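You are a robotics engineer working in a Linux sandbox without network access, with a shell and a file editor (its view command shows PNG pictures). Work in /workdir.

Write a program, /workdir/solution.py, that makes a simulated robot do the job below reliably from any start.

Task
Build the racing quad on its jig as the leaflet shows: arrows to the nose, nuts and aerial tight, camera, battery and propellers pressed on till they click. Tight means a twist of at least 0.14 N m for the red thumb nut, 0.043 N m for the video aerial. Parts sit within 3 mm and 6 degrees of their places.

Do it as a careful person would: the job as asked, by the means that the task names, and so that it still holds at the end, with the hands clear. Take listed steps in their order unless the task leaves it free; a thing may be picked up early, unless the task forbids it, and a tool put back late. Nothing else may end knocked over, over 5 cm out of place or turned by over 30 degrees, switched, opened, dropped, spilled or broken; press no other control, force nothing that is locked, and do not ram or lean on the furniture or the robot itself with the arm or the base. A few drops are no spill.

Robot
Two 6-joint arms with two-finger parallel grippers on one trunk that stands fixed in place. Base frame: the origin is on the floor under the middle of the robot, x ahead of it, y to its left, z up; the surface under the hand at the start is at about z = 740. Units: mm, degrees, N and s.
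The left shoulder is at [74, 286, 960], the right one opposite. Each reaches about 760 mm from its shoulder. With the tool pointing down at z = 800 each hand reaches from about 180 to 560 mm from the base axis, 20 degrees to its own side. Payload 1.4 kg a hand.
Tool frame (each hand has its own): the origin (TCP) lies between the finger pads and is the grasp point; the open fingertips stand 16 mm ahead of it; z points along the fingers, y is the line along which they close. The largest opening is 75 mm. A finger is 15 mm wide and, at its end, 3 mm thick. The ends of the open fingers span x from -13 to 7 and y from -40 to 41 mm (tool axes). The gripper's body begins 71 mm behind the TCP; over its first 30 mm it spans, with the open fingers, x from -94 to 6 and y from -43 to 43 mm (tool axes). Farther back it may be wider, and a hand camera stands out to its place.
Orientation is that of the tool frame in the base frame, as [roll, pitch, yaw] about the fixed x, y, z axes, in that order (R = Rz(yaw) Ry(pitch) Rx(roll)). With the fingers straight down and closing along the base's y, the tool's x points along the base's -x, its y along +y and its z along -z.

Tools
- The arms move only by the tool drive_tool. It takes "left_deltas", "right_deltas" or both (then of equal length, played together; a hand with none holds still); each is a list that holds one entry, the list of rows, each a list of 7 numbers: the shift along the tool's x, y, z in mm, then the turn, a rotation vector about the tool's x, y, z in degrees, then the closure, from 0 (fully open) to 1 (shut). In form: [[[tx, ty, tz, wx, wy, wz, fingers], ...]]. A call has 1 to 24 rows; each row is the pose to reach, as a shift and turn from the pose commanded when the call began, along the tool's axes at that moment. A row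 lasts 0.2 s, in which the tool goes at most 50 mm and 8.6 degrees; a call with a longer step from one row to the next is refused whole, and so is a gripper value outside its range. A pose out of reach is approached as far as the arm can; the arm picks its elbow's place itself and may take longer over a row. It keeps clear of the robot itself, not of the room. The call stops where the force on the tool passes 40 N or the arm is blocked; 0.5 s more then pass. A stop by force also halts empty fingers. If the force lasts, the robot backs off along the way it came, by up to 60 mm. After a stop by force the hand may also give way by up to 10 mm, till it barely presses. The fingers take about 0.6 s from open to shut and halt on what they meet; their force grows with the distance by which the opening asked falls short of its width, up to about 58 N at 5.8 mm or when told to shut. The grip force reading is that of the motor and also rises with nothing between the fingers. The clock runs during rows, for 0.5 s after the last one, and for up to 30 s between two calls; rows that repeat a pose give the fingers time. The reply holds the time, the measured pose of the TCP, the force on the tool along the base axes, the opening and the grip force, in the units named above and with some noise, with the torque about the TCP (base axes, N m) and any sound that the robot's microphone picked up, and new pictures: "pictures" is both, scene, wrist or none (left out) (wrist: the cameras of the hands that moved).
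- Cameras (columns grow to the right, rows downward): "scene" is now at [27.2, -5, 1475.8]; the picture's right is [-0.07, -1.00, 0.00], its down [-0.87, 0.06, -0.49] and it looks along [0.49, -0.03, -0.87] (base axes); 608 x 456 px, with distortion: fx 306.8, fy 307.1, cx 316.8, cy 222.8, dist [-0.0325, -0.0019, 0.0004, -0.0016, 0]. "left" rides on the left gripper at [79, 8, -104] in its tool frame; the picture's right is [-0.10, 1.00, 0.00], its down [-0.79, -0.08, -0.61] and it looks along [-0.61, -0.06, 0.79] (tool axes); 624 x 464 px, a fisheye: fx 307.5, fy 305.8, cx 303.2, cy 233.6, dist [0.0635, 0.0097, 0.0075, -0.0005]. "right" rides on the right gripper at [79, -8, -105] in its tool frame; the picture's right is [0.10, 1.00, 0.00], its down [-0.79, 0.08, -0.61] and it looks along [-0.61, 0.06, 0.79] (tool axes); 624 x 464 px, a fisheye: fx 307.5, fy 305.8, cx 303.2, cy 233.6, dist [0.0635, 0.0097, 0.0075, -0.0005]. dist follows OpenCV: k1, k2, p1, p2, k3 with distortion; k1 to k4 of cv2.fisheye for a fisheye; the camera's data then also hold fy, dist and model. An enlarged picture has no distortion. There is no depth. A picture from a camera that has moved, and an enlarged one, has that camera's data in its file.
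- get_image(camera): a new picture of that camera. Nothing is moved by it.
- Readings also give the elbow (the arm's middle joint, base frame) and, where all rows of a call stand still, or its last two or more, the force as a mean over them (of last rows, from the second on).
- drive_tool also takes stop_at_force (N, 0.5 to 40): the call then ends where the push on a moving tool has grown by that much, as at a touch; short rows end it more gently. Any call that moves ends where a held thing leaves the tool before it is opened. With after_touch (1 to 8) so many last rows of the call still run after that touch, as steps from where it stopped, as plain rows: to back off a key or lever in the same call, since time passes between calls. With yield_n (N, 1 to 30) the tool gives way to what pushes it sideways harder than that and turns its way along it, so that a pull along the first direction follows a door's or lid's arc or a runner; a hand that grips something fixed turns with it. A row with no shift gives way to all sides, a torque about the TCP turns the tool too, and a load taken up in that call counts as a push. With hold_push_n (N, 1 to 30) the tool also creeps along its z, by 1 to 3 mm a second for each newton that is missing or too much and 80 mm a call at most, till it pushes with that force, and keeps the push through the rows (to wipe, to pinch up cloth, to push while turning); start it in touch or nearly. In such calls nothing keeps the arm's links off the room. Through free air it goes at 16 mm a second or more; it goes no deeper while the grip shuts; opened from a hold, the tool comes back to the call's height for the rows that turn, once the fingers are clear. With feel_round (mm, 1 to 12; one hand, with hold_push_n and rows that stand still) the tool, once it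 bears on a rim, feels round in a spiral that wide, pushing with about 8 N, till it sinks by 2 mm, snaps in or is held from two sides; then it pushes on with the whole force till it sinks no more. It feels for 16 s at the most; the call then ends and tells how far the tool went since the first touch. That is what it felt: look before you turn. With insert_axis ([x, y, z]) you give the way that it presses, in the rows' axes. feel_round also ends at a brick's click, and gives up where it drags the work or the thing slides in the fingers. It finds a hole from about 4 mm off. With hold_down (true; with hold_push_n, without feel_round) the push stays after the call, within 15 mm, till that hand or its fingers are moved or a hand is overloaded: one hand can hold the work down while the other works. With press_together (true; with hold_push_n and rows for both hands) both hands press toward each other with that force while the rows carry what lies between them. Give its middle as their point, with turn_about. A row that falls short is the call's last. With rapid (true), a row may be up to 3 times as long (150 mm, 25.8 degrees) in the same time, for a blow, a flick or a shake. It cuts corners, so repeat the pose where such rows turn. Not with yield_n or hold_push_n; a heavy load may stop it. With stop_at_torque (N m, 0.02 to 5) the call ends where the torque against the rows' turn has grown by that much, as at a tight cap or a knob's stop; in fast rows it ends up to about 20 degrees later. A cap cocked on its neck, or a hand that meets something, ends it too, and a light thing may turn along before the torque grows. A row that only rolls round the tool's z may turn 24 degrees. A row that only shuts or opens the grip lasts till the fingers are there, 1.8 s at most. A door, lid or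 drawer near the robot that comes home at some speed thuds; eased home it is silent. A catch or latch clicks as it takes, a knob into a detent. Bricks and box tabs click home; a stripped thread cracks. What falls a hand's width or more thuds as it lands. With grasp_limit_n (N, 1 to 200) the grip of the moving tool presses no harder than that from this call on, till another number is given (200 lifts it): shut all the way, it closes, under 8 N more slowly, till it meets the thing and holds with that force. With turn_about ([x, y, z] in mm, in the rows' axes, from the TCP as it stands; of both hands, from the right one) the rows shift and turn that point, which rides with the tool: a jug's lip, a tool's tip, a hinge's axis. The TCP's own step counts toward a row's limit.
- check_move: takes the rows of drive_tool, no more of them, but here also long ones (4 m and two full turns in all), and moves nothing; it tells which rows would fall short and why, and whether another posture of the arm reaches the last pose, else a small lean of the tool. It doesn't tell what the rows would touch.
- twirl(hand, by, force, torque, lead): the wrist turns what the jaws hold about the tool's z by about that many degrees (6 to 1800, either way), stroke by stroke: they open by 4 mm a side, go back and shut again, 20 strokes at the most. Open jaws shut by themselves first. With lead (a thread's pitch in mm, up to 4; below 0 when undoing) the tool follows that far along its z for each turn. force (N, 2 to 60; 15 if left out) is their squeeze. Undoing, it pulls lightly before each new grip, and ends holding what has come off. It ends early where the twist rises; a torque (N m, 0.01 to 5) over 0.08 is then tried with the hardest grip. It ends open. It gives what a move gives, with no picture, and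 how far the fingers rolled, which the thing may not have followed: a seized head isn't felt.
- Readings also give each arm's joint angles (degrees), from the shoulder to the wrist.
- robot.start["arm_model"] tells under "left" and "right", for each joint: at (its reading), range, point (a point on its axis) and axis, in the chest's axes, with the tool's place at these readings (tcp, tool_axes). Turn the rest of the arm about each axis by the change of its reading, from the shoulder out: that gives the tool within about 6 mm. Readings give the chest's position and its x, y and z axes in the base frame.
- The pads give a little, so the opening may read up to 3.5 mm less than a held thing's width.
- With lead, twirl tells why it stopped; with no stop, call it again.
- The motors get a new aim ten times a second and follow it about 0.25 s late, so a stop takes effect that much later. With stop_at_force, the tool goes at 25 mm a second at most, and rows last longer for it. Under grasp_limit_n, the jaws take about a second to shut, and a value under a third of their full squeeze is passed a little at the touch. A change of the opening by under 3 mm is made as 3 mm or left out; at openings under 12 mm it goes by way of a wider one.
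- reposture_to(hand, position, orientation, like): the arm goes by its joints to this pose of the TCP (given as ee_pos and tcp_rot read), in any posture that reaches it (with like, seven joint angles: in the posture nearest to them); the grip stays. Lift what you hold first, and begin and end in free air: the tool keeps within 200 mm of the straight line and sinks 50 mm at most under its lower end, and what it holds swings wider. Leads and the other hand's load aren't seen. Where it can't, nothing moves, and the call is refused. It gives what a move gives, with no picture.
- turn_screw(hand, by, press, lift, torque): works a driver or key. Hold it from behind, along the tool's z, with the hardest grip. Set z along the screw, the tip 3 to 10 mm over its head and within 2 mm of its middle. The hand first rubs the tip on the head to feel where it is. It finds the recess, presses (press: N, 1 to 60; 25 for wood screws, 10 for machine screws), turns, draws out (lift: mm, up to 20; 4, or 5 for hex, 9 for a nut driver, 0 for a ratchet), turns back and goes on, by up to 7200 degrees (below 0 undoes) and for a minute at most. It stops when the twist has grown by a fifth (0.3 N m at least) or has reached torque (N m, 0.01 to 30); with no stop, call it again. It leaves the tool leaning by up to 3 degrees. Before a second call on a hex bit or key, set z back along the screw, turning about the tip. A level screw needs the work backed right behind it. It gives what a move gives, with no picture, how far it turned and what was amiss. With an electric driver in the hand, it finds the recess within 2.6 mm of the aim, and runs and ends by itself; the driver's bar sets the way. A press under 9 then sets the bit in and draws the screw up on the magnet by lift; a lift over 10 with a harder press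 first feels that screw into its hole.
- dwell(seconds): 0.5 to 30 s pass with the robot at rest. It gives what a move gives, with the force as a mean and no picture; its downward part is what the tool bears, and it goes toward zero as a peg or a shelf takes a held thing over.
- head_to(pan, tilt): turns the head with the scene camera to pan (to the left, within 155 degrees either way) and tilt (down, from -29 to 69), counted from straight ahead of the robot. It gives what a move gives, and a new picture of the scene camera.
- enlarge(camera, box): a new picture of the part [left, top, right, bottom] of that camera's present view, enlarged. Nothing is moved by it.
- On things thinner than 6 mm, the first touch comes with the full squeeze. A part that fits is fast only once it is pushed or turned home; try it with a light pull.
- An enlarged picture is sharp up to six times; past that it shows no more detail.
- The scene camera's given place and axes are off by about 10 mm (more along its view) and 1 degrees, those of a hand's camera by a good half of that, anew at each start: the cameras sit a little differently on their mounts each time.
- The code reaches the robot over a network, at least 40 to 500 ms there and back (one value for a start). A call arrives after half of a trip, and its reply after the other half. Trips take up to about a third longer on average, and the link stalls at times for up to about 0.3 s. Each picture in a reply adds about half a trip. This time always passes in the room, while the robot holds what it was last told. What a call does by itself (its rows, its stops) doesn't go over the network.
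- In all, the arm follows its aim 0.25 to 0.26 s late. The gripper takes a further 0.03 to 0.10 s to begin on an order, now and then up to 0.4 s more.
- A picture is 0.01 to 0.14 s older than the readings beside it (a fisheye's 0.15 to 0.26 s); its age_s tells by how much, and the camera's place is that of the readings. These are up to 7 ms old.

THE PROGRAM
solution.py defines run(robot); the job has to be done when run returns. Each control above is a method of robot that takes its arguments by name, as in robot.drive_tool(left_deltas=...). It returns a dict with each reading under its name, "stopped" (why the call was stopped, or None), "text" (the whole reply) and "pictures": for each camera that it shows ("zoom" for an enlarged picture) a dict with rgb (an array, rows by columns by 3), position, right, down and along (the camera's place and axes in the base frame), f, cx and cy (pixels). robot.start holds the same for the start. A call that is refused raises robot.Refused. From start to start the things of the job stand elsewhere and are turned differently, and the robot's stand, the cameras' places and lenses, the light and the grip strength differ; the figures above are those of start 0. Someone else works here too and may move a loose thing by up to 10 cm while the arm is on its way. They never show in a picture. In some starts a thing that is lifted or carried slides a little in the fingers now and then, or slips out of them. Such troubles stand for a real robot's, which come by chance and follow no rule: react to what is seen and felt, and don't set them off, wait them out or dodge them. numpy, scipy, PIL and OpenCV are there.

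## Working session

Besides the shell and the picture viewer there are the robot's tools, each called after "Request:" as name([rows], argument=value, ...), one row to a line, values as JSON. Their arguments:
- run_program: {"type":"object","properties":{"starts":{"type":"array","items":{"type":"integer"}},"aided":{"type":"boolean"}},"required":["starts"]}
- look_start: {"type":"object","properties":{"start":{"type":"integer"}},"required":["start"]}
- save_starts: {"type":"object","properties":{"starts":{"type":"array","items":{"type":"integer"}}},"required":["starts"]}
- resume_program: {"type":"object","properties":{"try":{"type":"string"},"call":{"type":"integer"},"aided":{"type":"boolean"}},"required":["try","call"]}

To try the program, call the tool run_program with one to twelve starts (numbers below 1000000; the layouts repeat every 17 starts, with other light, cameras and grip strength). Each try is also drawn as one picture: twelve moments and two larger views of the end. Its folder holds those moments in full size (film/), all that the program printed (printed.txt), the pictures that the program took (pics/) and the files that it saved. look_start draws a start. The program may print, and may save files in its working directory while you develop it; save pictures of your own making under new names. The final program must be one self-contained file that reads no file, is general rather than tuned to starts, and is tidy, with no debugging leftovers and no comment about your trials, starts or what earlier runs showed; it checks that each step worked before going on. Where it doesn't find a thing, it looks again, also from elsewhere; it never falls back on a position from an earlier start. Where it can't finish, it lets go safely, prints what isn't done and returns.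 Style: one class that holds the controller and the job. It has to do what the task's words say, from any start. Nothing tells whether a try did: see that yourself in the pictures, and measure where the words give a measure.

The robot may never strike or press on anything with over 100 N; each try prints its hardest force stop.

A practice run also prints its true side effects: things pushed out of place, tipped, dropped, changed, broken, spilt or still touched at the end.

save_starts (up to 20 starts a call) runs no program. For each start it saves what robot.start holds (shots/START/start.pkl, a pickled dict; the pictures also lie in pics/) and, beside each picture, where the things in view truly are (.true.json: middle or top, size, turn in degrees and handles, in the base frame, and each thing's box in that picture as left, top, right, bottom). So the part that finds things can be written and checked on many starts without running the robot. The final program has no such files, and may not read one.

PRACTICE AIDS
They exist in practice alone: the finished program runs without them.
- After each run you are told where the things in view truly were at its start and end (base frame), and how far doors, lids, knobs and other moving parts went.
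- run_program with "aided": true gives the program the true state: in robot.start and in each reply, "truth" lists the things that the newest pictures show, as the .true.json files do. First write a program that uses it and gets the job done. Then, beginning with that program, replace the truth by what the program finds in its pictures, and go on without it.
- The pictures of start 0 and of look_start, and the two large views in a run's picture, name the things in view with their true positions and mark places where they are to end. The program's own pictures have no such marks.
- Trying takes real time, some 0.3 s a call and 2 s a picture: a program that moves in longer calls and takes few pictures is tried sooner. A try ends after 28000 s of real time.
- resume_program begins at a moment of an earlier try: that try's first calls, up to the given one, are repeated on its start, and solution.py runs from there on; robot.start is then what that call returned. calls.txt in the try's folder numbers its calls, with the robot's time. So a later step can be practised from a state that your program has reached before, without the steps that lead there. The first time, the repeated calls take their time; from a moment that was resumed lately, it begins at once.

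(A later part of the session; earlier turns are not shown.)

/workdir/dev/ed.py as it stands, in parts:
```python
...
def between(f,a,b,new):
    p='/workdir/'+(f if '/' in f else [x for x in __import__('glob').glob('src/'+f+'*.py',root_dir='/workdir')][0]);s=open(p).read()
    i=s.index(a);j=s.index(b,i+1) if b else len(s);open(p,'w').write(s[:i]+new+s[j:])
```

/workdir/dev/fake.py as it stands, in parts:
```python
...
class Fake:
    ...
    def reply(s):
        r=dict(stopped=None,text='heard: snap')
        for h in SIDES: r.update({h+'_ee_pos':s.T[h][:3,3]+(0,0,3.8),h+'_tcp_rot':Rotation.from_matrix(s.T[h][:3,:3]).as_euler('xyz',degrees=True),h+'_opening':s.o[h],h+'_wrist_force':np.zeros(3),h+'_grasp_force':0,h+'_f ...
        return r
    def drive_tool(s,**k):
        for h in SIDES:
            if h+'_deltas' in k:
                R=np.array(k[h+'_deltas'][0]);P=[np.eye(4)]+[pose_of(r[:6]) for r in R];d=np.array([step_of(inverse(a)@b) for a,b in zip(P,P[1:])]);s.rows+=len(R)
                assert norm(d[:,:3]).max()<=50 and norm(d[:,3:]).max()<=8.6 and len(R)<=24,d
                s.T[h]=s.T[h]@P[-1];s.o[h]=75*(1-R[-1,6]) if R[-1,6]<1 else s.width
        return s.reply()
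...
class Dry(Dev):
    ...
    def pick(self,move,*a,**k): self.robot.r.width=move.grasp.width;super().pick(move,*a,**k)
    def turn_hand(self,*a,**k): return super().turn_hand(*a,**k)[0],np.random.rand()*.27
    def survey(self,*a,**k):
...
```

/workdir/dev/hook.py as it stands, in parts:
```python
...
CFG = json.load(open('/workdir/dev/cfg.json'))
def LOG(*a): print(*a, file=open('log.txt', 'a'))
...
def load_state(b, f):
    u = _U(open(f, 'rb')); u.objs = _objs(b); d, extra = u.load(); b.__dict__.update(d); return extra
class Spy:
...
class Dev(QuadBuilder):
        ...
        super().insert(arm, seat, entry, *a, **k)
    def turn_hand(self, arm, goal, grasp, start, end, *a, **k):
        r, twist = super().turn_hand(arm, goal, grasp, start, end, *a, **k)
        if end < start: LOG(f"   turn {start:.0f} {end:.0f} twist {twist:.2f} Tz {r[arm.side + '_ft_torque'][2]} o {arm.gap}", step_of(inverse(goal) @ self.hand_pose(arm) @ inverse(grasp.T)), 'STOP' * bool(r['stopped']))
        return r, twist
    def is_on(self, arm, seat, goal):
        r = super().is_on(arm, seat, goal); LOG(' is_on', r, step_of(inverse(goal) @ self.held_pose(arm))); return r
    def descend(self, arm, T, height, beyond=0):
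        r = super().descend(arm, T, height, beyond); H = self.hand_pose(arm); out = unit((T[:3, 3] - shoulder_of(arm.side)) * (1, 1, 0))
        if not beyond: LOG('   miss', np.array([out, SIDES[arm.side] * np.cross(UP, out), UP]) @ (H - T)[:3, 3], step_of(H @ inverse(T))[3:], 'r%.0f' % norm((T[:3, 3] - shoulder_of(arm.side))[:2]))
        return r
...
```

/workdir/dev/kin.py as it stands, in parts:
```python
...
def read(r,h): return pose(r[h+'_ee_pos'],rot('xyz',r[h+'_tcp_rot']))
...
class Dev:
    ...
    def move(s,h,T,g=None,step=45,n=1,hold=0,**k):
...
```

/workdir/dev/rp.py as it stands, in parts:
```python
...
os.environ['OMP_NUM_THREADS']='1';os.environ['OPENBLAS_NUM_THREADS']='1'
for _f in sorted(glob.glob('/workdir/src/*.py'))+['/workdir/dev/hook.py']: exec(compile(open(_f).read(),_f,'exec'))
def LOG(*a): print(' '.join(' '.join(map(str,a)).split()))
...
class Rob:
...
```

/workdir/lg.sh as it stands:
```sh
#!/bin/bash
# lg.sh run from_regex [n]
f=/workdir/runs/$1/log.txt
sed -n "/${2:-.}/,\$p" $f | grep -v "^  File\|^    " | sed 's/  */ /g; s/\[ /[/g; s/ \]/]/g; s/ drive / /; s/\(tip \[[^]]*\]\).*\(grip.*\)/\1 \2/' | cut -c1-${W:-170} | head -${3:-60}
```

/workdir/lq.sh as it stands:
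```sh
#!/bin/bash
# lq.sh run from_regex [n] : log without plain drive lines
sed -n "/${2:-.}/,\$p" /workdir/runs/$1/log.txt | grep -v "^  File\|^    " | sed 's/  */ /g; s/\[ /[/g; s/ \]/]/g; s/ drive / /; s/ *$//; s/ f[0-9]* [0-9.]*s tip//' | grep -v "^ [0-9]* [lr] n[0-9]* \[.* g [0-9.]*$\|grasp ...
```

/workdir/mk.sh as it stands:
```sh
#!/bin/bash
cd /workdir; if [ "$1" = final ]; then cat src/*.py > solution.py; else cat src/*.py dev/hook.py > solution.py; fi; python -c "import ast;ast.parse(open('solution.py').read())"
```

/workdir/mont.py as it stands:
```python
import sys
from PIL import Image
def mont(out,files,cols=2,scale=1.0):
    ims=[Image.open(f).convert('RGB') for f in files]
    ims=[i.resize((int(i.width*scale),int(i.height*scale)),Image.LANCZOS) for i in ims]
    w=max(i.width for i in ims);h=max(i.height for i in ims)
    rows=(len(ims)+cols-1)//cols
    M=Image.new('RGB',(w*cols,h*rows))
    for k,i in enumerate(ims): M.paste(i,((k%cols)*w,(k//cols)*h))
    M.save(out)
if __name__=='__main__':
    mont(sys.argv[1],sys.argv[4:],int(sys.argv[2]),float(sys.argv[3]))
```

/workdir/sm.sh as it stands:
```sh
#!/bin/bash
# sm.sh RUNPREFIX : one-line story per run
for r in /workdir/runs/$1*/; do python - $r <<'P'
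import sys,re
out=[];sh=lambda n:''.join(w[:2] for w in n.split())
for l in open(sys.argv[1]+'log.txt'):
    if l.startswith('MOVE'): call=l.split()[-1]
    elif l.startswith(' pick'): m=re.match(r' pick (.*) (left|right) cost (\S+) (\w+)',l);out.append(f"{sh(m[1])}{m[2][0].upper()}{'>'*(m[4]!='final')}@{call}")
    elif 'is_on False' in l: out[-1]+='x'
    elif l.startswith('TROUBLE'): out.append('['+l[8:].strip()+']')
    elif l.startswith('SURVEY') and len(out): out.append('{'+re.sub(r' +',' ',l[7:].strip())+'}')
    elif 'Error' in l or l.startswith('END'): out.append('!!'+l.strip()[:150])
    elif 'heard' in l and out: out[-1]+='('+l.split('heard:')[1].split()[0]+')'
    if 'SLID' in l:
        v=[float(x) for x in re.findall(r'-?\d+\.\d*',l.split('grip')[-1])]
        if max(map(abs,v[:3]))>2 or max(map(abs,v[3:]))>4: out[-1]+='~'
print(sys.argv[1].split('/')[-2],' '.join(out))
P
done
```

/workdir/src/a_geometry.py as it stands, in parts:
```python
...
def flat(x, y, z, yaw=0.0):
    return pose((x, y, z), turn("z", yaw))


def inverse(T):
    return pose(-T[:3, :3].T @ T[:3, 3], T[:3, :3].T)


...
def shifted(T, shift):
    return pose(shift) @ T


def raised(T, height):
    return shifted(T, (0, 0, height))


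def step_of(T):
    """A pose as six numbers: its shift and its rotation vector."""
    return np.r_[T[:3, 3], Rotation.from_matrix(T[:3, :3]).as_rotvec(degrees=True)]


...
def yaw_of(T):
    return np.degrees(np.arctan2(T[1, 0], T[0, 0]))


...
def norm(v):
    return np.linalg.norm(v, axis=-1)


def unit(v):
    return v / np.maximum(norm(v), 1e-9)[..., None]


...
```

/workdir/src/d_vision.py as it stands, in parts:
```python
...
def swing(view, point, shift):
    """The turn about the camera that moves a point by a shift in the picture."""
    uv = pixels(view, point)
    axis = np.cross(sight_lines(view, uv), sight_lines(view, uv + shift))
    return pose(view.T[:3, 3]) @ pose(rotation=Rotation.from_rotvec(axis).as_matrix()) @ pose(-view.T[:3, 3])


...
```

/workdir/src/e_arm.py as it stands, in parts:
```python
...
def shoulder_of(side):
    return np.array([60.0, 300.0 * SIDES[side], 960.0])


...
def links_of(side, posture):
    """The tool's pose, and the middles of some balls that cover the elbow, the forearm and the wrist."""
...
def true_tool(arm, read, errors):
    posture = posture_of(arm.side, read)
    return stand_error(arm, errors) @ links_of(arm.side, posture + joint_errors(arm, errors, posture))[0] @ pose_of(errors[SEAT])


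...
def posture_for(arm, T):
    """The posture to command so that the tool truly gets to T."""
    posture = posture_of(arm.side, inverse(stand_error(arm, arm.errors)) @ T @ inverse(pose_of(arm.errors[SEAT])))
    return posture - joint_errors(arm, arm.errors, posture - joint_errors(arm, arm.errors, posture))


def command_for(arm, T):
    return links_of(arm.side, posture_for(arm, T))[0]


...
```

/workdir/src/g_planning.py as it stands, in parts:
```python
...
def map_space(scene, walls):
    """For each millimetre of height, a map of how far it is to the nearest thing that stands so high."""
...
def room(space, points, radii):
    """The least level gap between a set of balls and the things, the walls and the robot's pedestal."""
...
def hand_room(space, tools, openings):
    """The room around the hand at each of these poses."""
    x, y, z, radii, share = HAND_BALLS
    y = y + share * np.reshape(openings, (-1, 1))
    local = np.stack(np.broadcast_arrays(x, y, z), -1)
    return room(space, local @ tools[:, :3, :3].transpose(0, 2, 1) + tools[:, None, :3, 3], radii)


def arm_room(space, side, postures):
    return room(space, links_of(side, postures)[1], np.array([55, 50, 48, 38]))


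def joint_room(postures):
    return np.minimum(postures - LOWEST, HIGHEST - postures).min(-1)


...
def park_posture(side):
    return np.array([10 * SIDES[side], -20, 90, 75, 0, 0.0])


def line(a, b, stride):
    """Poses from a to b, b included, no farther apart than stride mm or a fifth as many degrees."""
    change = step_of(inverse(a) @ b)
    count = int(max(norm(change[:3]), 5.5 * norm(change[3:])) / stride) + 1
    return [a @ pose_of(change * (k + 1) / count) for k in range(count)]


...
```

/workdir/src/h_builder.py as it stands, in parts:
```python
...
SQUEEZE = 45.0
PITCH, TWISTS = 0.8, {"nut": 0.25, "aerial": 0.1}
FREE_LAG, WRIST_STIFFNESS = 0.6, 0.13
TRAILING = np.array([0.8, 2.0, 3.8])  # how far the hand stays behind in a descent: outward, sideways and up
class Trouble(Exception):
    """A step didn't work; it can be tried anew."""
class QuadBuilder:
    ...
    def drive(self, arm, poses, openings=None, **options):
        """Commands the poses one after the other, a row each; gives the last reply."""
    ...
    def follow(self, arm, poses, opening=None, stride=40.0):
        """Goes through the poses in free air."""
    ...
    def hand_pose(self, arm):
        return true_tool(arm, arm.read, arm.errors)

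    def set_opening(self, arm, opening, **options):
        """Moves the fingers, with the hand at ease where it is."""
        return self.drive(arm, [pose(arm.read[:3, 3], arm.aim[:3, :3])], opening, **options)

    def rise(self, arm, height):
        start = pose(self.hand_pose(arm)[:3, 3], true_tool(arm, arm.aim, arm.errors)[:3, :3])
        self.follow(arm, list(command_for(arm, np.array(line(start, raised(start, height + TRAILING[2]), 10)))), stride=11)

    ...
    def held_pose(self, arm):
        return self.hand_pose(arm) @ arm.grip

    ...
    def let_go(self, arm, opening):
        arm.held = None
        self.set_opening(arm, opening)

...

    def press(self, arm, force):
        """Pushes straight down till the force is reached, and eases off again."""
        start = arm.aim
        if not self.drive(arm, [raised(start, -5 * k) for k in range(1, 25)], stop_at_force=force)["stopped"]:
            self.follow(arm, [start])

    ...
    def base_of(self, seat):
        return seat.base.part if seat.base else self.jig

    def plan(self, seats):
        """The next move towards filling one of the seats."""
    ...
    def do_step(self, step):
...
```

```bash
cd /workdir; ./sm.sh 023; grep "turn\|AT \|heard\|pick\|is_on" runs/023_start0/log.txt | sed 's/  */ /g; s/twist //; s/turn //' | cut -c1-140 | awk '{printf "%s;", $0}' | cut -c1-7000
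```

```text
023_start0 aeR@516xxx grprL@597(snap) puprL@619~ [the purple propeller could not be lined up] [in recover no free way was found] [in recover no free way was found] [in recover no free way was found]
 0 -135 0.10 Tz 0.1 o 17.5 [ -1.7 0.7 4.4 -0.2 0.2 -133.7] ; 0 -8 0.11 Tz 0.1 o 17.5 [-1.2 -1. 7.1 -0.3 0. -6.5] ; -8 -16 0.11 Tz 0.11 o 17.5 [ -2.7 -0.5 7.5 -0.4 0.1 -14.5] ; -16 -24 0.19 Tz 0.18 o 17.6 [ -3.2 0.1 6.7 -0.2 0.3 -21.9] ; -24 -32 -0.08 Tz 0.01 o 0.0 [ -2.2 0.2 9.4 -0.4 0.4 -31.6] STOP; -32 -40 -0.03 Tz 0.03 o 0.0 [ -1.7 -0.9 8.9 -0.5 0.4 -39.2] ; -40 -135 -0.04 Tz 0.02 o 0.0 [ -0.2 -2.7 9. -0.6 -0.4 -134.7] ; 0 -135 -0.02 Tz 0.02 o 0.0 [ -3.3 -2.7 8.1 -1.4 -0.3 -134.6] ; 0 -135 -0.08 Tz 0.0 o 17.4 [ -4. -0.8 7.1 -0.3 0.4 -19.6] STOP; -20 -28 0.15 Tz 0.27 o 17.6 [ -1.2 -0.9 6.8 -0.4 0.6 -25.9] ; -28 -36 -0.08 Tz 0.01 o 0.0 [ -2.5 -0.5 9.6 -0.7 0.6 -35.5] STOP; -35 -43 -0.09 Tz 0.02 o 0.0 [ -1.4 -0.7 9. -0.5 0.3 -43.5] ; -43 -135 -0.03 Tz 0.03 o 0.0 [ -2.7 -1.1 8.8 -1. -0.3 -134.6] ; 0 -135 -0.08 Tz -0.17 o 18.7 [-1.2 -0.7 4.6 -0.1 0.1 -1.9] STOP; -2 -10 0.08 Tz 0.04 o 18.4 [-1.4 -0.3 4.1 -0.4 -0.1 -8.6] ; -10 -18 0.12 Tz 0.0 o 17.6 [ -0.3 -0.4 4. -0.2 -0.2 -16.3] ; -18 -26 0.28 Tz 0.18 o 17.5 [ -0.3 -1.4 4.4 -0.7 -0.3 -23.1] ; pick aerial right cost 11.0 final w 17.8 at [-7. 0. 67.] pitch 47 47 open 33.8 33.8 stroke 105.0 from [ 593. -285. 746.] to [478. 74. 777.]; is_on False [ 4.6 -2.4 10. -0.8 -0.6 0.6]; is_on False [ 2.4 -1.3 9.8 -0.9 -1.5 1. ]; is_on False [ 1.8 2.3 9.7 -0.6 -1.7 1.2]; is_on True [-0.4 -0.3 3.3 -0.1 -1.2 0.3]; 0 -45 0.05 Tz 0.01 o 16.7 [ 0.1 -1.6 2.8 0.4 -0.6 -44. ] ; -45 -90 0.09 Tz 0.07 o 16.7 [ 0.1 -1. 2.3 -0. -0.2 -88.7] ; -90 -96 0.11 Tz 0.0 o 16.7 [ 0.1 -1.4 2.6 0.1 -0.2 -94.6] ; -96 -102 0.10 Tz -0.01 o 16.7 [ 0.3 -0.9 2.7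 0.1 -0.3 -100.6] ; AT 102.0 2.841377210379619; 0 -6 0.07 Tz 0.01 o 16.6 [ 4.8 0.5 5.6 0.4 -1.4 -4.8] ; -6 -12 0.08 Tz 0.02 o 16.6 [ 4.3 -0.3 5.3 0.3 -1.3 -10.8] ; -12 -18 0.07 Tz 0.01 o 16.6 [ 4.4 -0.9 5.4 0.5 -1.3 -16.8] ; -18 -24 0.07 Tz 0.0 o 16.6 [ 4.2 -1.3 5.2 0.4 -1.2 -22.9] ; -24 -30 0.07 Tz -0.03 o 16.6 [ 3.8 -2.2 5.3 0.2 -1.3 -28.9] ; -30 -36 0.06 Tz 0.01 o 16.6 [ 3.6 -2.7 5.3 0.4 -1.1 -34.9] ; -36 -42 0.11 Tz 0.0 o 16.6 [ 3.5 -2.9 5.2 0.2 -1.2 -40.6] ; -42 -48 0.08 Tz 0.01 o 16.6 [ 3.3 -3.9 5.5 0.3 -1.3 -46.8] ; -48 -54 0.07 Tz 0.04 o 16.6 [ 3.1 -4.2 5.3 0.1 -1.3 -52.9] ; -54 -60 0.06 Tz 0.04 o 16.6 [ 2.7 -4. 5.1 -0.1 -1.4 -58.9] ; -60 -66 0.09 Tz 0.01 o 16.6 [ 2.1 -3.6 5. -0.1 -1.3 -64.7] ; -66 -72 0.04 Tz -0.03 o 16.6 [ 1.8 -4. 5.1 -0.1 -1.2 -71.1] ; -72 -78 0.05 Tz 0.04 o 16.6 [ 1.6 -3.7 4.9 -0.2 -1.1 -77. ] ; -78 -84 0.06 Tz 0.01 o 16.6 [ 1.1 -4. 4.9 0.1 -0.9 -82.9] ; -84 -90 0.08 Tz 0.03 o 16.6 [ 0.7 -4. 4.7 -0.2 -1.1 -88.8] ; -90 -96 0.10 Tz 0.02 o 16.6 [ 0.3 -4. 4.8 -0.2 -1. -94.6] ; -96 -102 0.07 Tz 0.06 o 16.6 [ 0.4 -3. 4.2 -0.1 -0.7 -100.9] ; 0 -6 0.05 Tz 0.0 o 16.6 [ 4.4 -1.8 5.3 0.1 -1.4 -5. ] ; -6 -12 0.10 Tz 0.0 o 16.6 [ 4.7 -1.9 5.2 0.1 -1.5 -10.6] ; -12 -18 0.09 Tz 0.01 o 16.6 [ 4.4 -2.5 5.2 0.1 -1.5 -16.7] ; -18 -24 0.09 Tz 0.06 o 16.6 [ 4.3 -2.9 5.2 -0. -1.5 -22.7] ; -24 -30 0.07 Tz 0.0 o 16.4 [ 4. -3.4 5.3 0.1 -1.4 -28.9] ; -30 -36 0.08 Tz 0.07 o 16.6 [ 3.8 -4. 5.6 -0. -1.3 -34.8] ; -36 -42 0.07 Tz 0.01 o 16.6 [ 3.6 -4.2 5.4 0.1 -1.2 -40.8] ; -42 -48 0.06 Tz 0.03 o 16.6 [ 3.2 -4.4 5.4 -0.1 -1.2 -46.9] ; -48 -54 0.07 Tz 0.0 o 16.6 [ 2.9 -4.6 5. -0.4 -1.4 -52.8] ; -54 -60 0.07 Tz 0.03 o 16.6 [ 2.5 -4.2 5.2 -0.4 -1.4 -58.8] ; -60 -66 0.08 Tz 0.03 o 16.6 [ 2.1 -4.3 4.8 -0.2 -1.1 -64.7] ; -66 -72 0.07 Tz 0.01 o 16.6 [ 1.8 -4.2 5. -0.4 -1.2 -70.8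] ; -72 -78 0.11 Tz 0.0 o 16.6 [ 1.4 -4.3 5.5 -0.1 -1.1 -76.5] ; -78 -84 0.08 Tz 0.08 o 16.6 [ 1.3 -3.7 4.6 -0.4 -0.9 -82.8] ; -84 -90 0.05 Tz 0.04 o 16.6 [ 0.1 -3.9 4.7 -0.4 -0.8 -89. ] ; -90 -96 0.06 Tz 0.03 o 16.6 [ 0.2 -3.9 4.5 -0.4 -0.6 -94.9] ; -96 -102 0.10 Tz 0.0 o 16.6 [ -0.6 -3.8 5. -0.4 -0.8 -100.6] ; 0 -6 0.06 Tz -0.01 o 16.6 [ 4.1 -0.7 5.2 0.2 -1.2 -4.9] ; -6 -12 0.09 Tz 0.02 o 16.6 [ 4.2 -1.5 5.1 0.2 -1.3 -10.7] ; -12 -18 0.05 Tz 0.01 o 16.6 [ 3.9 -2.2 5.5 -0. -1.3 -17. ] ; -18 -24 0.06 Tz 0.02 o 16.6 [ 3.9 -2.8 5.7 0. -1.3 -22.9] ; -24 -30 0.07 Tz 0.04 o 16.6 [ 3.6 -3.1 5.4 -0.1 -1.2 -28.9] ; -30 -36 0.06 Tz 0.06 o 16.6 [ 3.4 -3.5 5.4 0.1 -1.1 -34.9] ; -36 -42 0.06 Tz 0.01 o 16.6 [ 3. -3.9 5.6 0.1 -1.2 -40.9] ; -42 -48 0.08 Tz 0.01 o 16.6 [ 2.9 -4.2 5.6 0.4 -1.1 -46.8] ; pick green propeller left cost 6.0 final w 14 at [-2. 0. 18.] pitch 0 0 open 30.0 30.0 stroke 0.0 from [393. 302. 740.] to [405. 71. 785.]; is_on True [ 0.7 -0.1 1.6 -0.3 0.7 -1.2]; 616 drive l n24 stop_at_f=22 [406.7 69.7 805.3] F [ 1. -1. 0.] o 12.8 g 41.8 stopped in row 13 (left hand): the force on the tool changed b; pick purple propeller left cost 6.9 final w 14 at [-4. 2. 19.] pitch 22 22 open 30.0 30.0 stroke 0.0 from [478. 374. 740.] to [554. 69. 785;
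```

```bash
cd /workdir && ./ed <<'E'
between('h_',"    def turn_hand(","    def press(",'''    def swing(self, arm, goal, grasp, start, end, stride):
        """The commands that turn the grasp about the goal's axis from one angle to another."""
        angles = np.linspace(start, end, int(abs(end - start) / stride) + 2)
        return list(command_for(arm, np.array([goal @ flat(0, 0, 0, angle) @ grasp.T for angle in angles])))

    def stroke(self, arm, goal, grasp, start, end, **options):
        """Turns the part clockwise; tells if that was stopped, and else how many degrees the hand stays behind."""
        rows = self.swing(arm, raised(goal, -2), grasp, start, end, 8.1)
        stopped = self.drive(arm, line(arm.aim, rows[0], 40) + rows[1:] + rows[-1:], **options)["stopped"]
        return stopped, step_of(arm.read @ inverse(arm.aim))[5]

    def grip_anew(self, arm, goal, grasp, angle):
        """Lets go of a part on its thread, turns back above it and takes it again."""
        self.set_opening(arm, grasp.width + 10)
        rows = self.swing(arm, raised(goal, 26), grasp, angle, 0, 17)
        self.drive(arm, [raised(arm.aim, 14), rows[0], *rows], rapid=True)
        for _ in range(4):
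            trailed = self.descend(arm, goal @ grasp.T, 24)
            arm.aim = shifted(arm.aim, np.clip(trailed, -2.5, 2.5))
            if norm(trailed) < 2.5:
                break
        self.set_opening(arm, 0, grasp_limit_n=SQUEEZE)

    def screw(self, move, goal):
        """Turns the part down its thread, stroke by stroke, till it is tight."""
        arm, part, grasp = move.arm, move.part, move.grasp
        height, angle, turned, careful, free_lags = self.held_pose(arm)[2, 3] - goal[2, 3], 0.0, 0.0, False, []
        arm.held = None
        while turned < 9 * 360:
            place = raised(goal, max(0.0, height - PITCH * turned / 360))
            if angle < 6 - move.stroke or arm.gap < grasp.width - 5:
                self.grip_anew(arm, place, grasp, angle)
                angle = 0.0
            end = max(angle - 8 if careful else -180, -move.stroke)
            stopped, lag = self.stroke(arm, place, grasp, angle, end, **({} if careful else {"stop_at_torque": 0.4 * TWISTS[part.name]}))
            if stopped:
                end = yaw_of(inverse(goal) @ self.hand_pose(arm) @ inverse(grasp.T))
            elif turned < 720:
                free_lags.append(lag)
            twist = 0 if stopped else WRIST_STIFFNESS * (lag - np.median(free_lags or 1))
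            if twist > TWISTS[part.name]:
                return
            angle, turned, careful = end, turned + angle - end, stopped or twist > 0.3 * TWISTS[part.name]
        raise Trouble(f"the {part.name} did not get tight")

''')
sub('h_',"PITCH, TWISTS = 0.8, {\"nut\": 0.25, \"aerial\": 0.1}\nFREE_LAG, WRIST_STIFFNESS = 0.6, 0.13","PITCH, TWISTS = 0.75, {\"nut\": 0.25, \"aerial\": 0.12}\nWRIST_STIFFNESS = 0.13")
between('dev/hook.py',"    def turn_hand(","    def is_on(",'''    def stroke(self, arm, goal, grasp, start, end, *a, **k):
        m = (self.hand_pose(arm) - goal @ flat(0, 0, 0, start) @ grasp.T)[:3, 3]
        stopped, lag = super().stroke(arm, goal, grasp, start, end, *a, **k)
        LOG(f"   turn {start:.0f} {yaw_of(inverse(goal) @ self.hand_pose(arm) @ inverse(grasp.T)):.0f} lag {lag:.1f} Tz {self.robot.last[arm.side + '_ft_torque'][2]} o {arm.gap}", m if start == 0 else '', 'STOP' * bool(stopped))
        return stopped, lag
''')
sub('dev/fake.py',"def turn_hand(self,*a,**k): return super().turn_hand(*a,**k)[0],np.random.rand()*.27","def stroke(self,*a,**k): return super().stroke(*a,**k)[0],(np.random.rand()>.8)*3",
"assert norm(d[:,:3]).max()<=50 and norm(d[:,3:]).max()<=8.6 and","assert norm(d[:,:3]).max()<=50*(3 if k.get('rapid') else 1) and norm(d[:,3:]).max()<=8.6*(3 if k.get('rapid') else 1) and","s.T[h][:3,3]+(0,0,3.8)","s.T[h][:3,3]+(0,0,3)")
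E
python dev/fake.py 4; ./lq.sh 023_start0 "pick purple" 30
```

```text
4 calls 479 rows 4564 27.600425720214844
 pick purple propeller left cost 6.9 final w 14 at [-4. 2. 19.] pitch 22 22 open 30.0 30.0 stroke 0.0 from [478. 374. 740.] to [554. 69. 785.]
 622 LOOK [-0.6 -0.8 -0.5 0.1 0.2 0.] grpr66 pupr79
 624 LOOK [-0. -0.5 -0.3 0.1 0.1 0.1] grpr53 pupr56
 626 LOOK [-0.1 -0.3 -0.2 0.1 0.1 0.] grpr48 pupr56
 627 l n1 grasp_lim=45.0 [478.9 379.7 761.3] F [-0. 0. 0.] o 12.1 g 43.3
 631 LOOK [0.1 -0. 0.1 -0.1 -0. -0.3] ji100 topl90 bopl80 puar56 pupr34 ae39 grip [0.3 -0.1 2. 0.1 -10.2 1.6] SLID
 633 LOOK [-3.3 2.4 -1.3 -0.5 0.7 0.] ji66 topl65 bopl40 puar65 pupr40 ae28 grip [0.1 -0.1 0.1 -0.1 -0.2 0.4]
 635 LOOK [-3.1 1. -4.6 -0.5 0.7 0.2] ji64 topl85 bopl50 puar59 pupr41 ae40 grip [0.1 -0.1 -0.1 0. 0.1 -0.1]
 637 LOOK [1.4 0.9 1.8 0.2 -0.2 -0.3] ji52 topl29 puar58 pupr58 ae5 grip [-2. -0.1 1.7 0.2 2.5 1.3] SLID
TROUBLE the purple propeller could not be lined up
TROUBLE in recover no free way was found
TROUBLE in recover no free way was found
TROUBLE in recover no free way was found
GAVE UP no free way was found
```

```bash
cd /workdir && ./lg.sh 023_start0 " 628 " 24 | cut -c1-130 | grep -v LOOK; python mont.py v/a.png 2 0.8 runs/023_start0/ov631.jpg runs/023_start0/ov635.jpg
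```

```text
 628 l n5 [474.9 381.4 799.9] F [-0. 0. -1.] o 12.1 g 42.8 
 629 l n15 [553.2 69.7 852.9] F [4. -1. 0.] o 12.1 g 43.0 
 630 l n10 [552.9 66.8 826.1] F [2. -1. 0.] o 12.1 g 42.4 
 miss [-2.7 -1.1 0.8] [-0.3 -0.5 -0.2] r541
 632 l n13 [550.6 71.3 823.6] F [-1. 0. 1.] o 12.1 g 42.2 
 miss [-7.3 2.2 -2.4] [0.2 -0.6 -0.2] r542
 634 l n11 [550.3 66.8 822.7] F [-3. 2. 0.] o 12.1 g 42.9 
 miss [-10. -1.4 -5.4] [0.1 -0.3 -0.1] r542
 636 l n11 [552.8 67.8 829.7] F [3. -2. -0.] o 12.1 g 42.6 
 miss [-10.3 -0.1 -2.6] [0.1 -0.1 -0.3] r542
TROUBLE the purple propeller could not be lined up
 638 l n4 [544.3 73.6 860.9] F [-2. 0. -0.] o 12.1 g 42.3 
TROUBLE in recover no free way was found
 639 l n4 [536.4 78.4 893.6] F [-1. 1. -0.] o 12.1 g 42.7 
TROUBLE in recover no free way was found
 640 l n4 [523.8 84.6 921.1] F [3. -2. 0.] o 12.0 g 43.2 
TROUBLE in recover no free way was found
GAVE UP no free way was found
```

View /workdir/v/a.png

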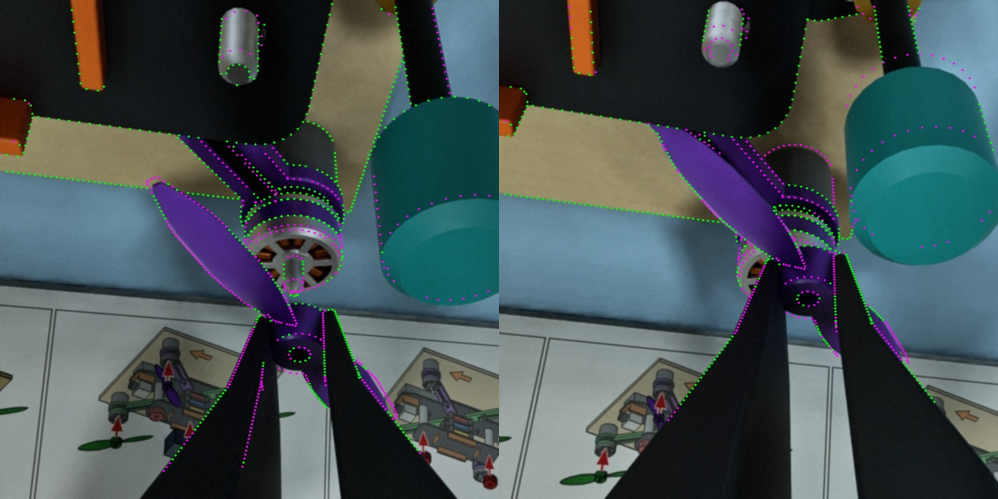

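```bash
cd /workdir && cat > dev/extra.py <<'E'
def experiment(b):
    CFG['until']=99
    arm=b.arms[1];part=[t for t in b.scene if t.name=='nut' and not t.loose][0]
    seat=min(b.steps[8],key=lambda s:norm(((b.base_of(s).T@s.T)-part.T)[:3,3]));base=b.base_of(seat);G=base.T@seat.T
    b.let_go(arm,30);b.rise(arm,35);seat.part=part
    old=b.screw
    def screw(move,goal):
        old(move,goal);LOG('   turn TIGHT');arm=move.arm;angle=-999
        for k in range(36):
            if angle<6-move.stroke or arm.gap<12:
                b.grip_anew(arm,goal,move.grasp,yaw_of(inverse(goal) @ b.hand_pose(arm) @ inverse(move.grasp.T)));angle=0
            b.stroke(arm,goal,move.grasp,angle,angle-6);angle-=6
            if 'crack' in b.sounds: break
    b.screw=screw
    b.do_step(b.steps[9])
    b.do_step(b.steps[10][-1:])
E
./mk.sh
```

```text
(no output)
```

Request:
resume_program(try="020_start0", call=483)

```text
start 0: the program ran to its end; ended at 1022 s after 5 calls; force stops 0; side effects: none; picture: runs/024_start0/film.png
truly, at the start (base frame, mm): bottom plate middle [394.0, -395.0, 768.0], turned 127.0 degrees; green motor arm middle [335.0, 194.0, 755.0], turned 94.0 degrees; green motor arm middle [460.0, 205.0, 755.0], turned 88.0 degrees; purple motor arm middle [363.0, 219.0, 755.0], turned 109.0 degrees; purple motor arm middle [489.0, 178.0, 755.0], turned 59.0 degrees; red speed controller board middle [363.0, -74.0, 746.0], turned -130.0 degrees; blue flight controller board middle [471.0, -124.0, 746.0], turned -85.0 degrees; yellow video transmitter board middle [321.0, -7.0, 746.0], turned -53.0 degrees; top plate middle [433.0, -240.0, 759.0], turned -90.0 degrees; spacer sleeve middle [600.0, -170.0, 767.0], turned -90.0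 degrees; spacer sleeve middle [600.0, -225.0, 767.0], turned -90.0 degrees; green push-on propeller middle [514.0, 367.0, 745.0], turned -105.0 degrees; green push-on propeller middle [399.0, 305.0, 745.0], turned -80.0 degrees; purple push-on propeller middle [484.0, 378.0, 745.0], turned -112.0 degrees; purple push-on propeller middle [332.0, 357.0, 745.0], turned -80.0 degrees; red thumb nut middle [527.0, -184.0, 747.0], turned -13.0 degrees
truly, at the end (base frame, mm): bottom plate middle [485.0, -1.0, 790.0], turned -91.0 degrees; green motor arm middle [438.0, 47.0, 780.0], turned 135.0 degrees; green motor arm middle [532.0, -47.0, 780.0], turned -46.0 degrees; purple motor arm middle [532.0, 46.0, 780.0], turned 44.0 degrees; purple motor arm middle [438.0, -47.0, 780.0], turned -134.0 degrees; red speed controller board middle [485.0, 1.0, 775.0], turned -91.0 degrees; blue flight controller board middle [485.0, 1.0, 787.0], turned -91.0 degrees; yellow video transmitter board middle [485.0, 0.0, 799.0], turned -91.0 degrees; top plate middle [486.0, 1.0, 812.0], turned -91.0 degrees; spacer sleeve middle [486.0, 53.0, 785.0], turned -62.0 degrees; spacer sleeve middle [484.0, -51.0, 785.0], turned -34.0 degrees; green push-on propeller middle [514.0, 367.0, 745.0], turned -105.0 degrees; green push-on propeller middle [399.0, 305.0, 745.0], turned -80.0 degrees; purple push-on propeller middle [484.0, 378.0, 745.0], turned -112.0 degrees; purple push-on propeller middle [332.0, 357.0, 745.0], turned -80.0 degrees; red thumb nut middle [484.0, -51.0, 816.0], turned 61.0 degrees
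solution.py", line 1381, in travel
    raise Trouble("no free way was found")
<run_path>.Trouble: no free way was found
```

```bash
cd /workdir; ./sm.sh 024; grep "turn\|heard\|pick\|is_on" runs/024_start0/log.txt | sed 's/  */ /g; s/lag //; s/turn //; s/Tz //; s/ o / /; s/stopped in.*heard/heard/' | cut -c1-140 | awk '{printf "%s;", $0}' | cut -c1-7000
```

```text
024_start0 aeR@485 [no free way was found] [in recover no free way was found] [in recover no free way was found] [in recover no free way was found]
 pick aerial right cost 11.0 final w 17.8 at [-7. 0. 68.] pitch 40 40 open 33.8 33.8 stroke 90.0 from [ 593. -285. 746.] to [478. 74. 777.];
```

```bash
cd /workdir && ls runs/024_start0/*.pkl; cat > dev/t21.py <<'E'
exec(open('/workdir/dev/t19.py').read().split("if __name__")[0]) if 0 else exec(open('/workdir/dev/rp.py').read().split("if __name__")[0])
def state(run,k):
    b=Dev(Spy(Rob(run)));load_state(b,f'/workdir/runs/{run}/state{k}.pkl');return b
if __name__=='__main__':
    b=state('024_start0',19);m=b.plan(b.steps[9]);arm=m.arm
    space=map_space(b.scene,b.walls)
    for T in true_tool(arm,arm.aim,arm.errors),raised(m.start@m.grasp.T,60):
        for h in 0,15,30,60,90:
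            q=posture_for(arm,raised(T,h)[None]);print(h,q.round(),joint_room(q),arm_room(space,arm.side,q),hand_room(space,raised(T,h)[None],34))
E
python dev/t21.py
```

```text
runs/024_start0/start.pkl
runs/024_start0/state19.pkl
0 [[ 31.  64.  29.  93.  11. 106.]] [-8.5] [19.4] [28.4]
15 [[ 31.  70.  14. 102.  11. 106.]] [-18.] [19.4] [28.4]
30 [[ 31.  69.  14. 104.  11. 106.]] [-19.5] [19.4] [28.4]
60 [[ 31.  66.  14. 107.  11. 106.]] [-22.5] [19.4] [28.4]
90 [[ 31.  63.  14. 109.  11. 106.]] [-25.4] [19.4] [28.4]
0 [[ 3. 39. 84. 20. -2. -2.]] [56.9] [19.4] [21.]
15 [[ 3. 38. 82. 22. -2. -2.]] [55.1] [19.4] [21.]
30 [[ 3. 37. 80. 25. -2. -2.]] [53.] [19.4] [21.]
60 [[ 3. 36. 75. 32. -2. -2.]] [48.] [19.4] [21.]
90 [[ 3. 35. 69. 38. -2. -2.]] [41.9] [19.4] [21.]
```

```bash
cd /workdir && ./ed <<'E'
between('g_p',"def way_between(","@@END@@" if 0 else "    return None",'''def within_reach(arm, T):
    """The pose, drawn towards the shoulder as far as the joints need."""
    inward = unit((shoulder_of(arm.side) - T[:3, 3]) * (1, 1, 0))
    drawn = np.array([shifted(T, pull * inward) for pull in range(0, 120, 3)])
    return drawn[np.minimum(joint_room(posture_for(arm, drawn)), 2).argmax()]


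def way_between(space, arm, start, goal, opening, load):
    """Postures that lead from one pose of the hand to another, as low as is safe, or None.
    The load is given as points in the tool frame."""
    def least_room(postures):
        tools = true_tool(arm, links_of(arm.side, postures)[0], arm.errors)
        gaps = [hand_room(space, tools, opening), arm_room(space, arm.side, postures) + 4]
        if len(load):
            gaps.append(room(space, load @ tools[:, :3, :3].transpose(0, 2, 1) + tools[:, None, :3, 3], 8) + 8)
        return np.min(gaps, 0), tools[:, :3, 3]

    low, best = min(start[2, 3], goal[2, 3]), (-3, None)
    for height, pull in sorted(((h, p) for h in range(0, 200, 15) for p in (0, 0.1, 0.2, 0.35, 0.6)), key=lambda c: c[0] + 200 * c[1]):
        ends = [within_reach(arm, raised(T, max(0, low + height - T[2, 3]))) for T in (start, goal)]
        a, b = posture_for(arm, np.array(ends))
        share = np.linspace(0, 1, 2 + int(np.abs(b - a).max() / 2))[:, None]
        middle = a + (b - a) * share
        middle[:, 1:4] += (park_posture(arm.side) - middle)[:, 1:4] * pull * np.sin(np.pi * share) ** 0.7
        way = np.vstack([posture_for(arm, np.array(line(start, ends[0], 15))), middle,
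                         posture_for(arm, np.array(line(ends[1], goal, 15)))])
        gaps, places = least_room(way)
        wanted = [gaps[k] - 2 + norm(places - places[k]) / 12 for k in (0, -1)]
        margin = (gaps - np.minimum(np.min(wanted, 0), 9)).min()
        if margin >= 0:
            return way
        best = max(best, (margin, way), key=lambda option: option[0])
''')
sub('g_p',"    return None","    return best[1]")
sub('h_','''        self.follow(arm, list(command_for(arm, np.array(line(start, raised(start, height + TRAILING[2]), 10)))), stride=11)''',
'''        way = [within_reach(arm, T) if k > 0 else T for k, T in enumerate(line(start, raised(start, height + TRAILING[2]), 10))]
        self.follow(arm, list(command_for(arm, np.array(way))), stride=11)''')
E
cp dev/extra.py /tmp/extra.py; echo > dev/extra.py; ./mk.sh; python dev/fake.py 4 0; cp /tmp/extra.py dev/extra.py; ./mk.sh
```

```text
4 calls 654 rows 6186 27.378615856170654
0 calls 393 rows 3762 25.765812397003174
```

Request:
resume_program(try="020_start0", call=483)

```text
start 0: the program ran to its end; ended at 1370 s after 180 calls; force stops 0; side effects: none; picture: runs/025_start0/film.png
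truly, at the start (base frame, mm): bottom plate middle [394.0, -395.0, 768.0], turned 127.0 degrees; green motor arm middle [335.0, 194.0, 755.0], turned 94.0 degrees; green motor arm middle [460.0, 205.0, 755.0], turned 88.0 degrees; purple motor arm middle [363.0, 219.0, 755.0], turned 109.0 degrees; purple motor arm middle [489.0, 178.0, 755.0], turned 59.0 degrees; red speed controller board middle [363.0, -74.0, 746.0], turned -130.0 degrees; blue flight controller board middle [471.0, -124.0, 746.0], turned -85.0 degrees; yellow video transmitter board middle [321.0, -7.0, 746.0], turned -53.0 degrees; top plate middle [433.0, -240.0, 759.0], turned -90.0 degrees; spacer sleeve middle [600.0, -170.0, 767.0], turned -90.0 degrees; spacer sleeve middle [600.0, -225.0, 767.0], turned -90.0 degrees; green push-on propeller middle [514.0, 367.0, 745.0], turned -105.0 degrees; green push-on propeller middle [399.0, 305.0, 745.0], turned -80.0 degrees; purple push-on propeller middle [484.0, 378.0, 745.0], turned -112.0 degrees; purple push-on propeller middle [332.0, 357.0, 745.0], turned -80.0 degrees; red thumb nut middle [527.0, -184.0, 747.0], turned -13.0 degrees
truly, at the end (base frame, mm): bottom plate middle [485.0, -1.0, 790.0], turned -90.0 degrees; green motor arm middle [438.0, 48.0, 780.0], turned 134.0 degrees; green motor arm middle [532.0, -47.0, 780.0], turned -46.0 degrees; purple motor arm middle [532.0, 48.0, 780.0], turned 46.0 degrees; purple motor arm middle [438.0, -47.0, 780.0], turned -135.0 degrees; red speed controller board middle [485.0, 0.0, 775.0], turned -90.0 degrees; blue flight controller board middle [485.0, 1.0, 787.0], turned -90.0 degrees; yellow video transmitter board middle [485.0, 0.0, 799.0], turned -90.0 degrees; top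 plate middle [485.0, 1.0, 812.0], turned -91.0 degrees; spacer sleeve middle [485.0, 53.0, 786.0], turned -61.0 degrees; spacer sleeve middle [485.0, -51.0, 786.0], turned -34.0 degrees; green push-on propeller middle [514.0, 367.0, 745.0], turned -105.0 degrees; green push-on propeller middle [399.0, 305.0, 745.0], turned -80.0 degrees; purple push-on propeller middle [484.0, 378.0, 745.0], turned -112.0 degrees; purple push-on propeller middle [332.0, 357.0, 745.0], turned -80.0 degrees; red thumb nut middle [484.0, -51.0, 816.0], turned 61.0 degrees
```

```bash
cd /workdir; ./sm.sh 025; grep "turn\|heard\|pick\|is_on" runs/025_start0/log.txt | sed 's/  */ /g; s/lag //; s/turn //; s/Tz //; s/ o / /; s/stopped in.*heard/heard/' | cut -c1-140 | awk '{printf "%s;", $0}' | cut -c1-7000
```

```text
025_start0 aeR@485xx baL>@624~ baL@646(snap)
 pick aerial right cost 11.0 final w 17.8 at [-7. 0. 68.] pitch 40 40 open 33.8 33.8 stroke 90.0 from [ 593. -285. 746.] to [478. 74. 777.]; is_on False [ 4.6 -0.1 9.6 -0.5 -0.7 0.2]; is_on False [ 0.1 0.7 8.5 -0.5 -0.1 0.5]; is_on True [-0.4 -0.1 2.9 -0.1 -0.4 -0.5]; 0 -89 0.6 0.04 16.7 [-0. -0.9 -0.1] ; 0 -90 0.4 -0.01 16.6 [ 0.7 -0. -0.4] ; 0 -90 0.5 0.04 16.7 [ 1.2 -0.6 1.5] ; 0 -90 0.5 -0.01 16.6 [0.6 0.3 1.3] ; 0 -90 0.3 0.01 16.6 [0.6 0.4 1.2] ; 0 -90 0.5 0.03 16.6 [ 1.4 -0.2 1.5] ; 0 -89 0.6 -0.01 16.6 [0.4 0.1 1.2] ; 0 -89 0.8 0.06 16.6 [ 2.3 -0.6 1.4] ; 0 -8 -0.2 -0.02 16.6 [-1.2 -0.8 -0.6] ; -8 -90 0.5 0.03 16.6 ; 0 -89 0.6 -0.01 16.8 [ 0.9 -0.4 -0.4] ; 0 -90 0.4 0.02 16.6 [ 0.7 -0.7 -2.7] ; 0 -89 0.8 0.05 16.7 [ 0.2 -1. 1.8] ; 0 -7 0.6 0.05 16.7 [ 1.7 -0.4 -0.7] ; -8 -13 0.0 -0.11 16.6 STOP; -13 -19 1.5 0.26 16.6 ; TIGHT; 0 -5 1.3 0.41 16.7 [ 2.4 -1.4 0.4] ; -6 -10 1.5 0.3 16.6 ; -12 -16 1.8 0.33 16.6 ; -18 -22 2.2 0.41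 16.6 ; -24 -28 1.8 0.22 16.6 ; -30 -34 1.8 0.32 16.6 ; -36 -39 2.5 0.42 16.6 ; -42 -46 2.5 0.39 16.6 ; -48 -52 1.7 0.12 16.4 ; -54 -58 2.0 0.35 16.6 ; -60 -63 2.6 0.42 16.6 ; -66 -70 2.1 0.26 16.6 ; -72 -76 1.9 0.31 16.6 ; -78 -82 2.2 0.41 16.6 ; -84 -89 1.4 0.21 16.6 ; 0 -4 1.5 0.31 16.6 [ 0.9 0.2 -0.2] ; -6 -10 1.8 0.28 16.6 ; -12 -16 2.4 0.41 16.6 ; -18 -22 2.0 0.23 16.6 ; -24 -28 2.1 0.4 16.6 ; -30 -34 2.1 0.38 16.6 ; -36 -40 2.4 0.4 16.6 ; -42 -45 2.6 0.31 16.6 ; -48 -52 2.1 0.23 16.6 ; -54 -58 1.8 0.35 16.6 ; -60 -63 2.8 0.4 16.6 ; -66 -69 2.6 0.33 16.6 ; -72 -76 1.9 0.3 16.6 ; -78 -82 2.1 0.41 16.6 ; -84 -88 1.6 0.24 16.6 ; 0 -4 1.5 0.29 16.6 [ 1. -0.7 -0.9] ; -6 -10 1.8 0.37 16.6 ; -12 -16 2.3 0.46 16.6 ; -18 -21 2.7 0.35 16.6 ; -24 -28 2.3 0.27 16.6 ; -30 -34 2.0 0.36 16.6 ; pick battery left cost 18.0 stop w 59.8 at [-0. -4. 28.] pitch 13 12 open 75.0 75.0 stroke 0.0 from [573. 218. 740.] to [299. 101. 740.]; pick battery left cost 1.6 final w 31 at [ 5. -0. 29.] pitch 22 22 open 47.0 47.0 stroke 0.0 from [300. 100. 740.] to [479. -3. 809.]; is_on True [-0.6 -0.3 0.8 0.1 0.9 0.1]; 660 drive l n24 stop_at_f=22 [481.8 3.4 842.5] F [-0. 1. -2.] 30.4 g 42.0 heard: snap stopped in row 14 (left hand): the force on the tool ;
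```

```bash
cd /workdir && echo > dev/extra.py; ./mk.sh; W=110 ./lq.sh 019_start4 "MOVE 10 " 200 | sed 's/LOOK \(\[[^]]*\]\).* grip/\1 grip/' | grep -v "^MOVE" | sed -n '1,22p;29,55p' | cut -c1-140
```

```text
 pick camera left cost 1.8 final w 19.2 at [-5. 0. 33.] pitch 22 22 open 35.2 35.2 from [294. 51. 740.] to [48
 220 LOOK [-0.6 0.5 -0.2 -0.1 -0.1 0.1] ji93 bopl49 grar75 grar87 puar70 rebo49 grpr62 nu80 ca71
 222 LOOK [-0.2 0.5 -0.3 -0.1 -0. -0.] ji95 nu58 ca45
 223 l n1 grasp_lim=45.0 [292.1 39. 771.7] F [0. -0. 0.] o 18.2 g 40.6
 228 [0.7 0.6 -0.3 -0.1 0. -0.] grip [-1
 231 [-0.2 0. -0.3 0. 0. -0.1] grip [0.2 0. 
 is_on False [3.9 0.6 5.4 -0.1 -0.8 -0.9]
 234 [-1.4 -2.2 0.4 0.1 -0.1 0.2] grip [-0. 
 is_on False [1.9 0.8 4. 0.4 -0.7 0.1]
 236 [1.1 1.6 -0. -0.1 0.1 -0.2] grip [
 is_on False [-4.5 1.1 13. 0.2 2.3 0.5]
 238 [-0. 0. 0. 0. -0. -0.] grip [-0.2 
 is_on False [-0.6 -1.9 13.2 -0. 0. 0.]
 241 [-0.4 -0.5 -0. 0. 0. 0.1] grip [1. -0.1
 is_on True [1.5 0.7 1.4 0.3 -3.1 -0.5]
 242 l n24 stop_at_f=22 [485.6 -3.6 795.5] F [-4. 2. 2.] o 18.2 g 40.6 stopped in row 14 (left hand): the forc
 243 l n24 stop_at_f=29 [486.3 -3.6 797.4] F [0. -1. 2.] o 18.2 g 40.9 stopped in row 18 (left hand): the forc
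 246 LOOK [0.5 0.1 -0.9 -0.1 0.1 -0.1] ji97 tr65 ra87 topl79 bopl54 grar53 puar69 yebo67 nu60 ca83
 pick sleeve right cost 7.0 final w 12 at [-6. 0. 43.] pitch 32 32 open 28.0 28.0 from [604. -137. 746.] to [4
 250 LOOK [0.1 0.8 0.6 -0.1 -0.1 0.] ra97 ae71 nu71 sl68 sl52
 252 LOOK [-0. -0.3 0. -0. 0. 0.1] ra83 nu49 sl39 sl52
 254 LOOK [0.1 -0.3 0.2 0. -0. 0.] ra80 nu55 sl41 sl48
 268 LOOK [0.1 0.2 0.4 -0.1 0. 0.3] ji93 ra96 grar57 sl42
 270 LOOK [-0.3 -0.1 -0.2 -0. 0.1 0.] ra60 sl49
 271 r n1 grasp_lim=45.0 [596.8 -104.4 782.1] F [-3. -1. 3.] o 10.5 g 41.7
 275 [-0.4 -1. -0.2 -0.1 0.2 -0.2] grip [0
 277 [0.1 -0.3 0.3 0. -0. -0.] grip [-0.2 0
 is_on False [0. 0.4 54.2 -0.4 -0.1 0.]
 279 [-0.5 0. -0.6 -0. 0.1 -0.1] grip [0. 0
 is_on False [-0.3 -0.4 53.6 -0.5 -0.6 0.5]
 281 [0.4 -0.3 0.7 -0. -0.1 -0.] grip [0. 
 is_on False [-1.1 0.6 55.2 -0.5 0.5 -0.2]
 284 [-1.3 0.9 -0.5 -0.1 0. -0.2] grip [0.3 0. 0.
 is_on False [7.7 2.3 3.3 -0.1 -2.9 0.]
 286 [0.6 -0.7 -0.1 0.2 0. 0.] grip [-0. 0
 is_on False [-0.3 -0.4 51.3 -0.4 -0.7 0.3]
 288 [-0. -0.2 0. -0. 0. 0.] grip [-0.1 0.
 is_on False [-0.3 0.7 53.7 -0.3 -0.8 0.]
 291 [-0.5 0.4 -0.6 -0.1 0. -0.2] grip [-0. 0.1 
 is_on True [-0.5 -0. 0.7 -0.3 -0.4 -0.2]
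 294 LOOK [-0.8 0.4 -0.6 -0.1 0.1 -0.1] ji85 bopl44 grar52 puar63 rebo57 blbo30 yebo58 grpr75 ba82 sl76
 pick top plate right cost 7.3 final w 38 at [-7. 0. 17.] pitch 40 40 open 54.0 54.0 from [438. -155. 754.] to
 297 LOOK [1. -0.2 0.9 0.2 -0.4 0.1] ji96 tr58 ra96 topl76 bopl43 grar40 grar73 puar65 rebo36 blbo39 yebo69 gr
 299 LOOK [0.5 -0.2 0.2 0.1 0. 0.1] ji99 tr46 topl76 bopl69 grar84 puar84 rebo54 blbo79 pupr94 pupr65 nu81
 301 LOOK [-0.1 0. 0.4 -0. 0. 0.] ji100 tr48 topl74 bopl55 grar83 puar81 rebo62 blbo65 pupr94 nu74
 302 r n1 grasp_lim=45.0 [428.7 -176. 770.7] F [-1. -0. -1.] o 37.1 g 40.7
 306 LOOK [0.6 -0.5 -0.7 0.1 0.1 -0.1] ji91 topl72 bopl53 grar68 grar72 puar84 puar71 rebo58 blbo38 grpr46 pup
 308 LOOK [0.3 -0.4 -0.1 0. 0. -0.] ji88 topl71 bopl59 grar65 grar69 puar80 puar67 rebo54 blbo41 grpr52 pupr63
 310 LOOK [0.4 0.1 0.3 0.1 -0. -0.] ji90 topl71 bopl57 grar67 grar69 puar79 puar72 rebo37 blbo42 grpr60 pupr60
```

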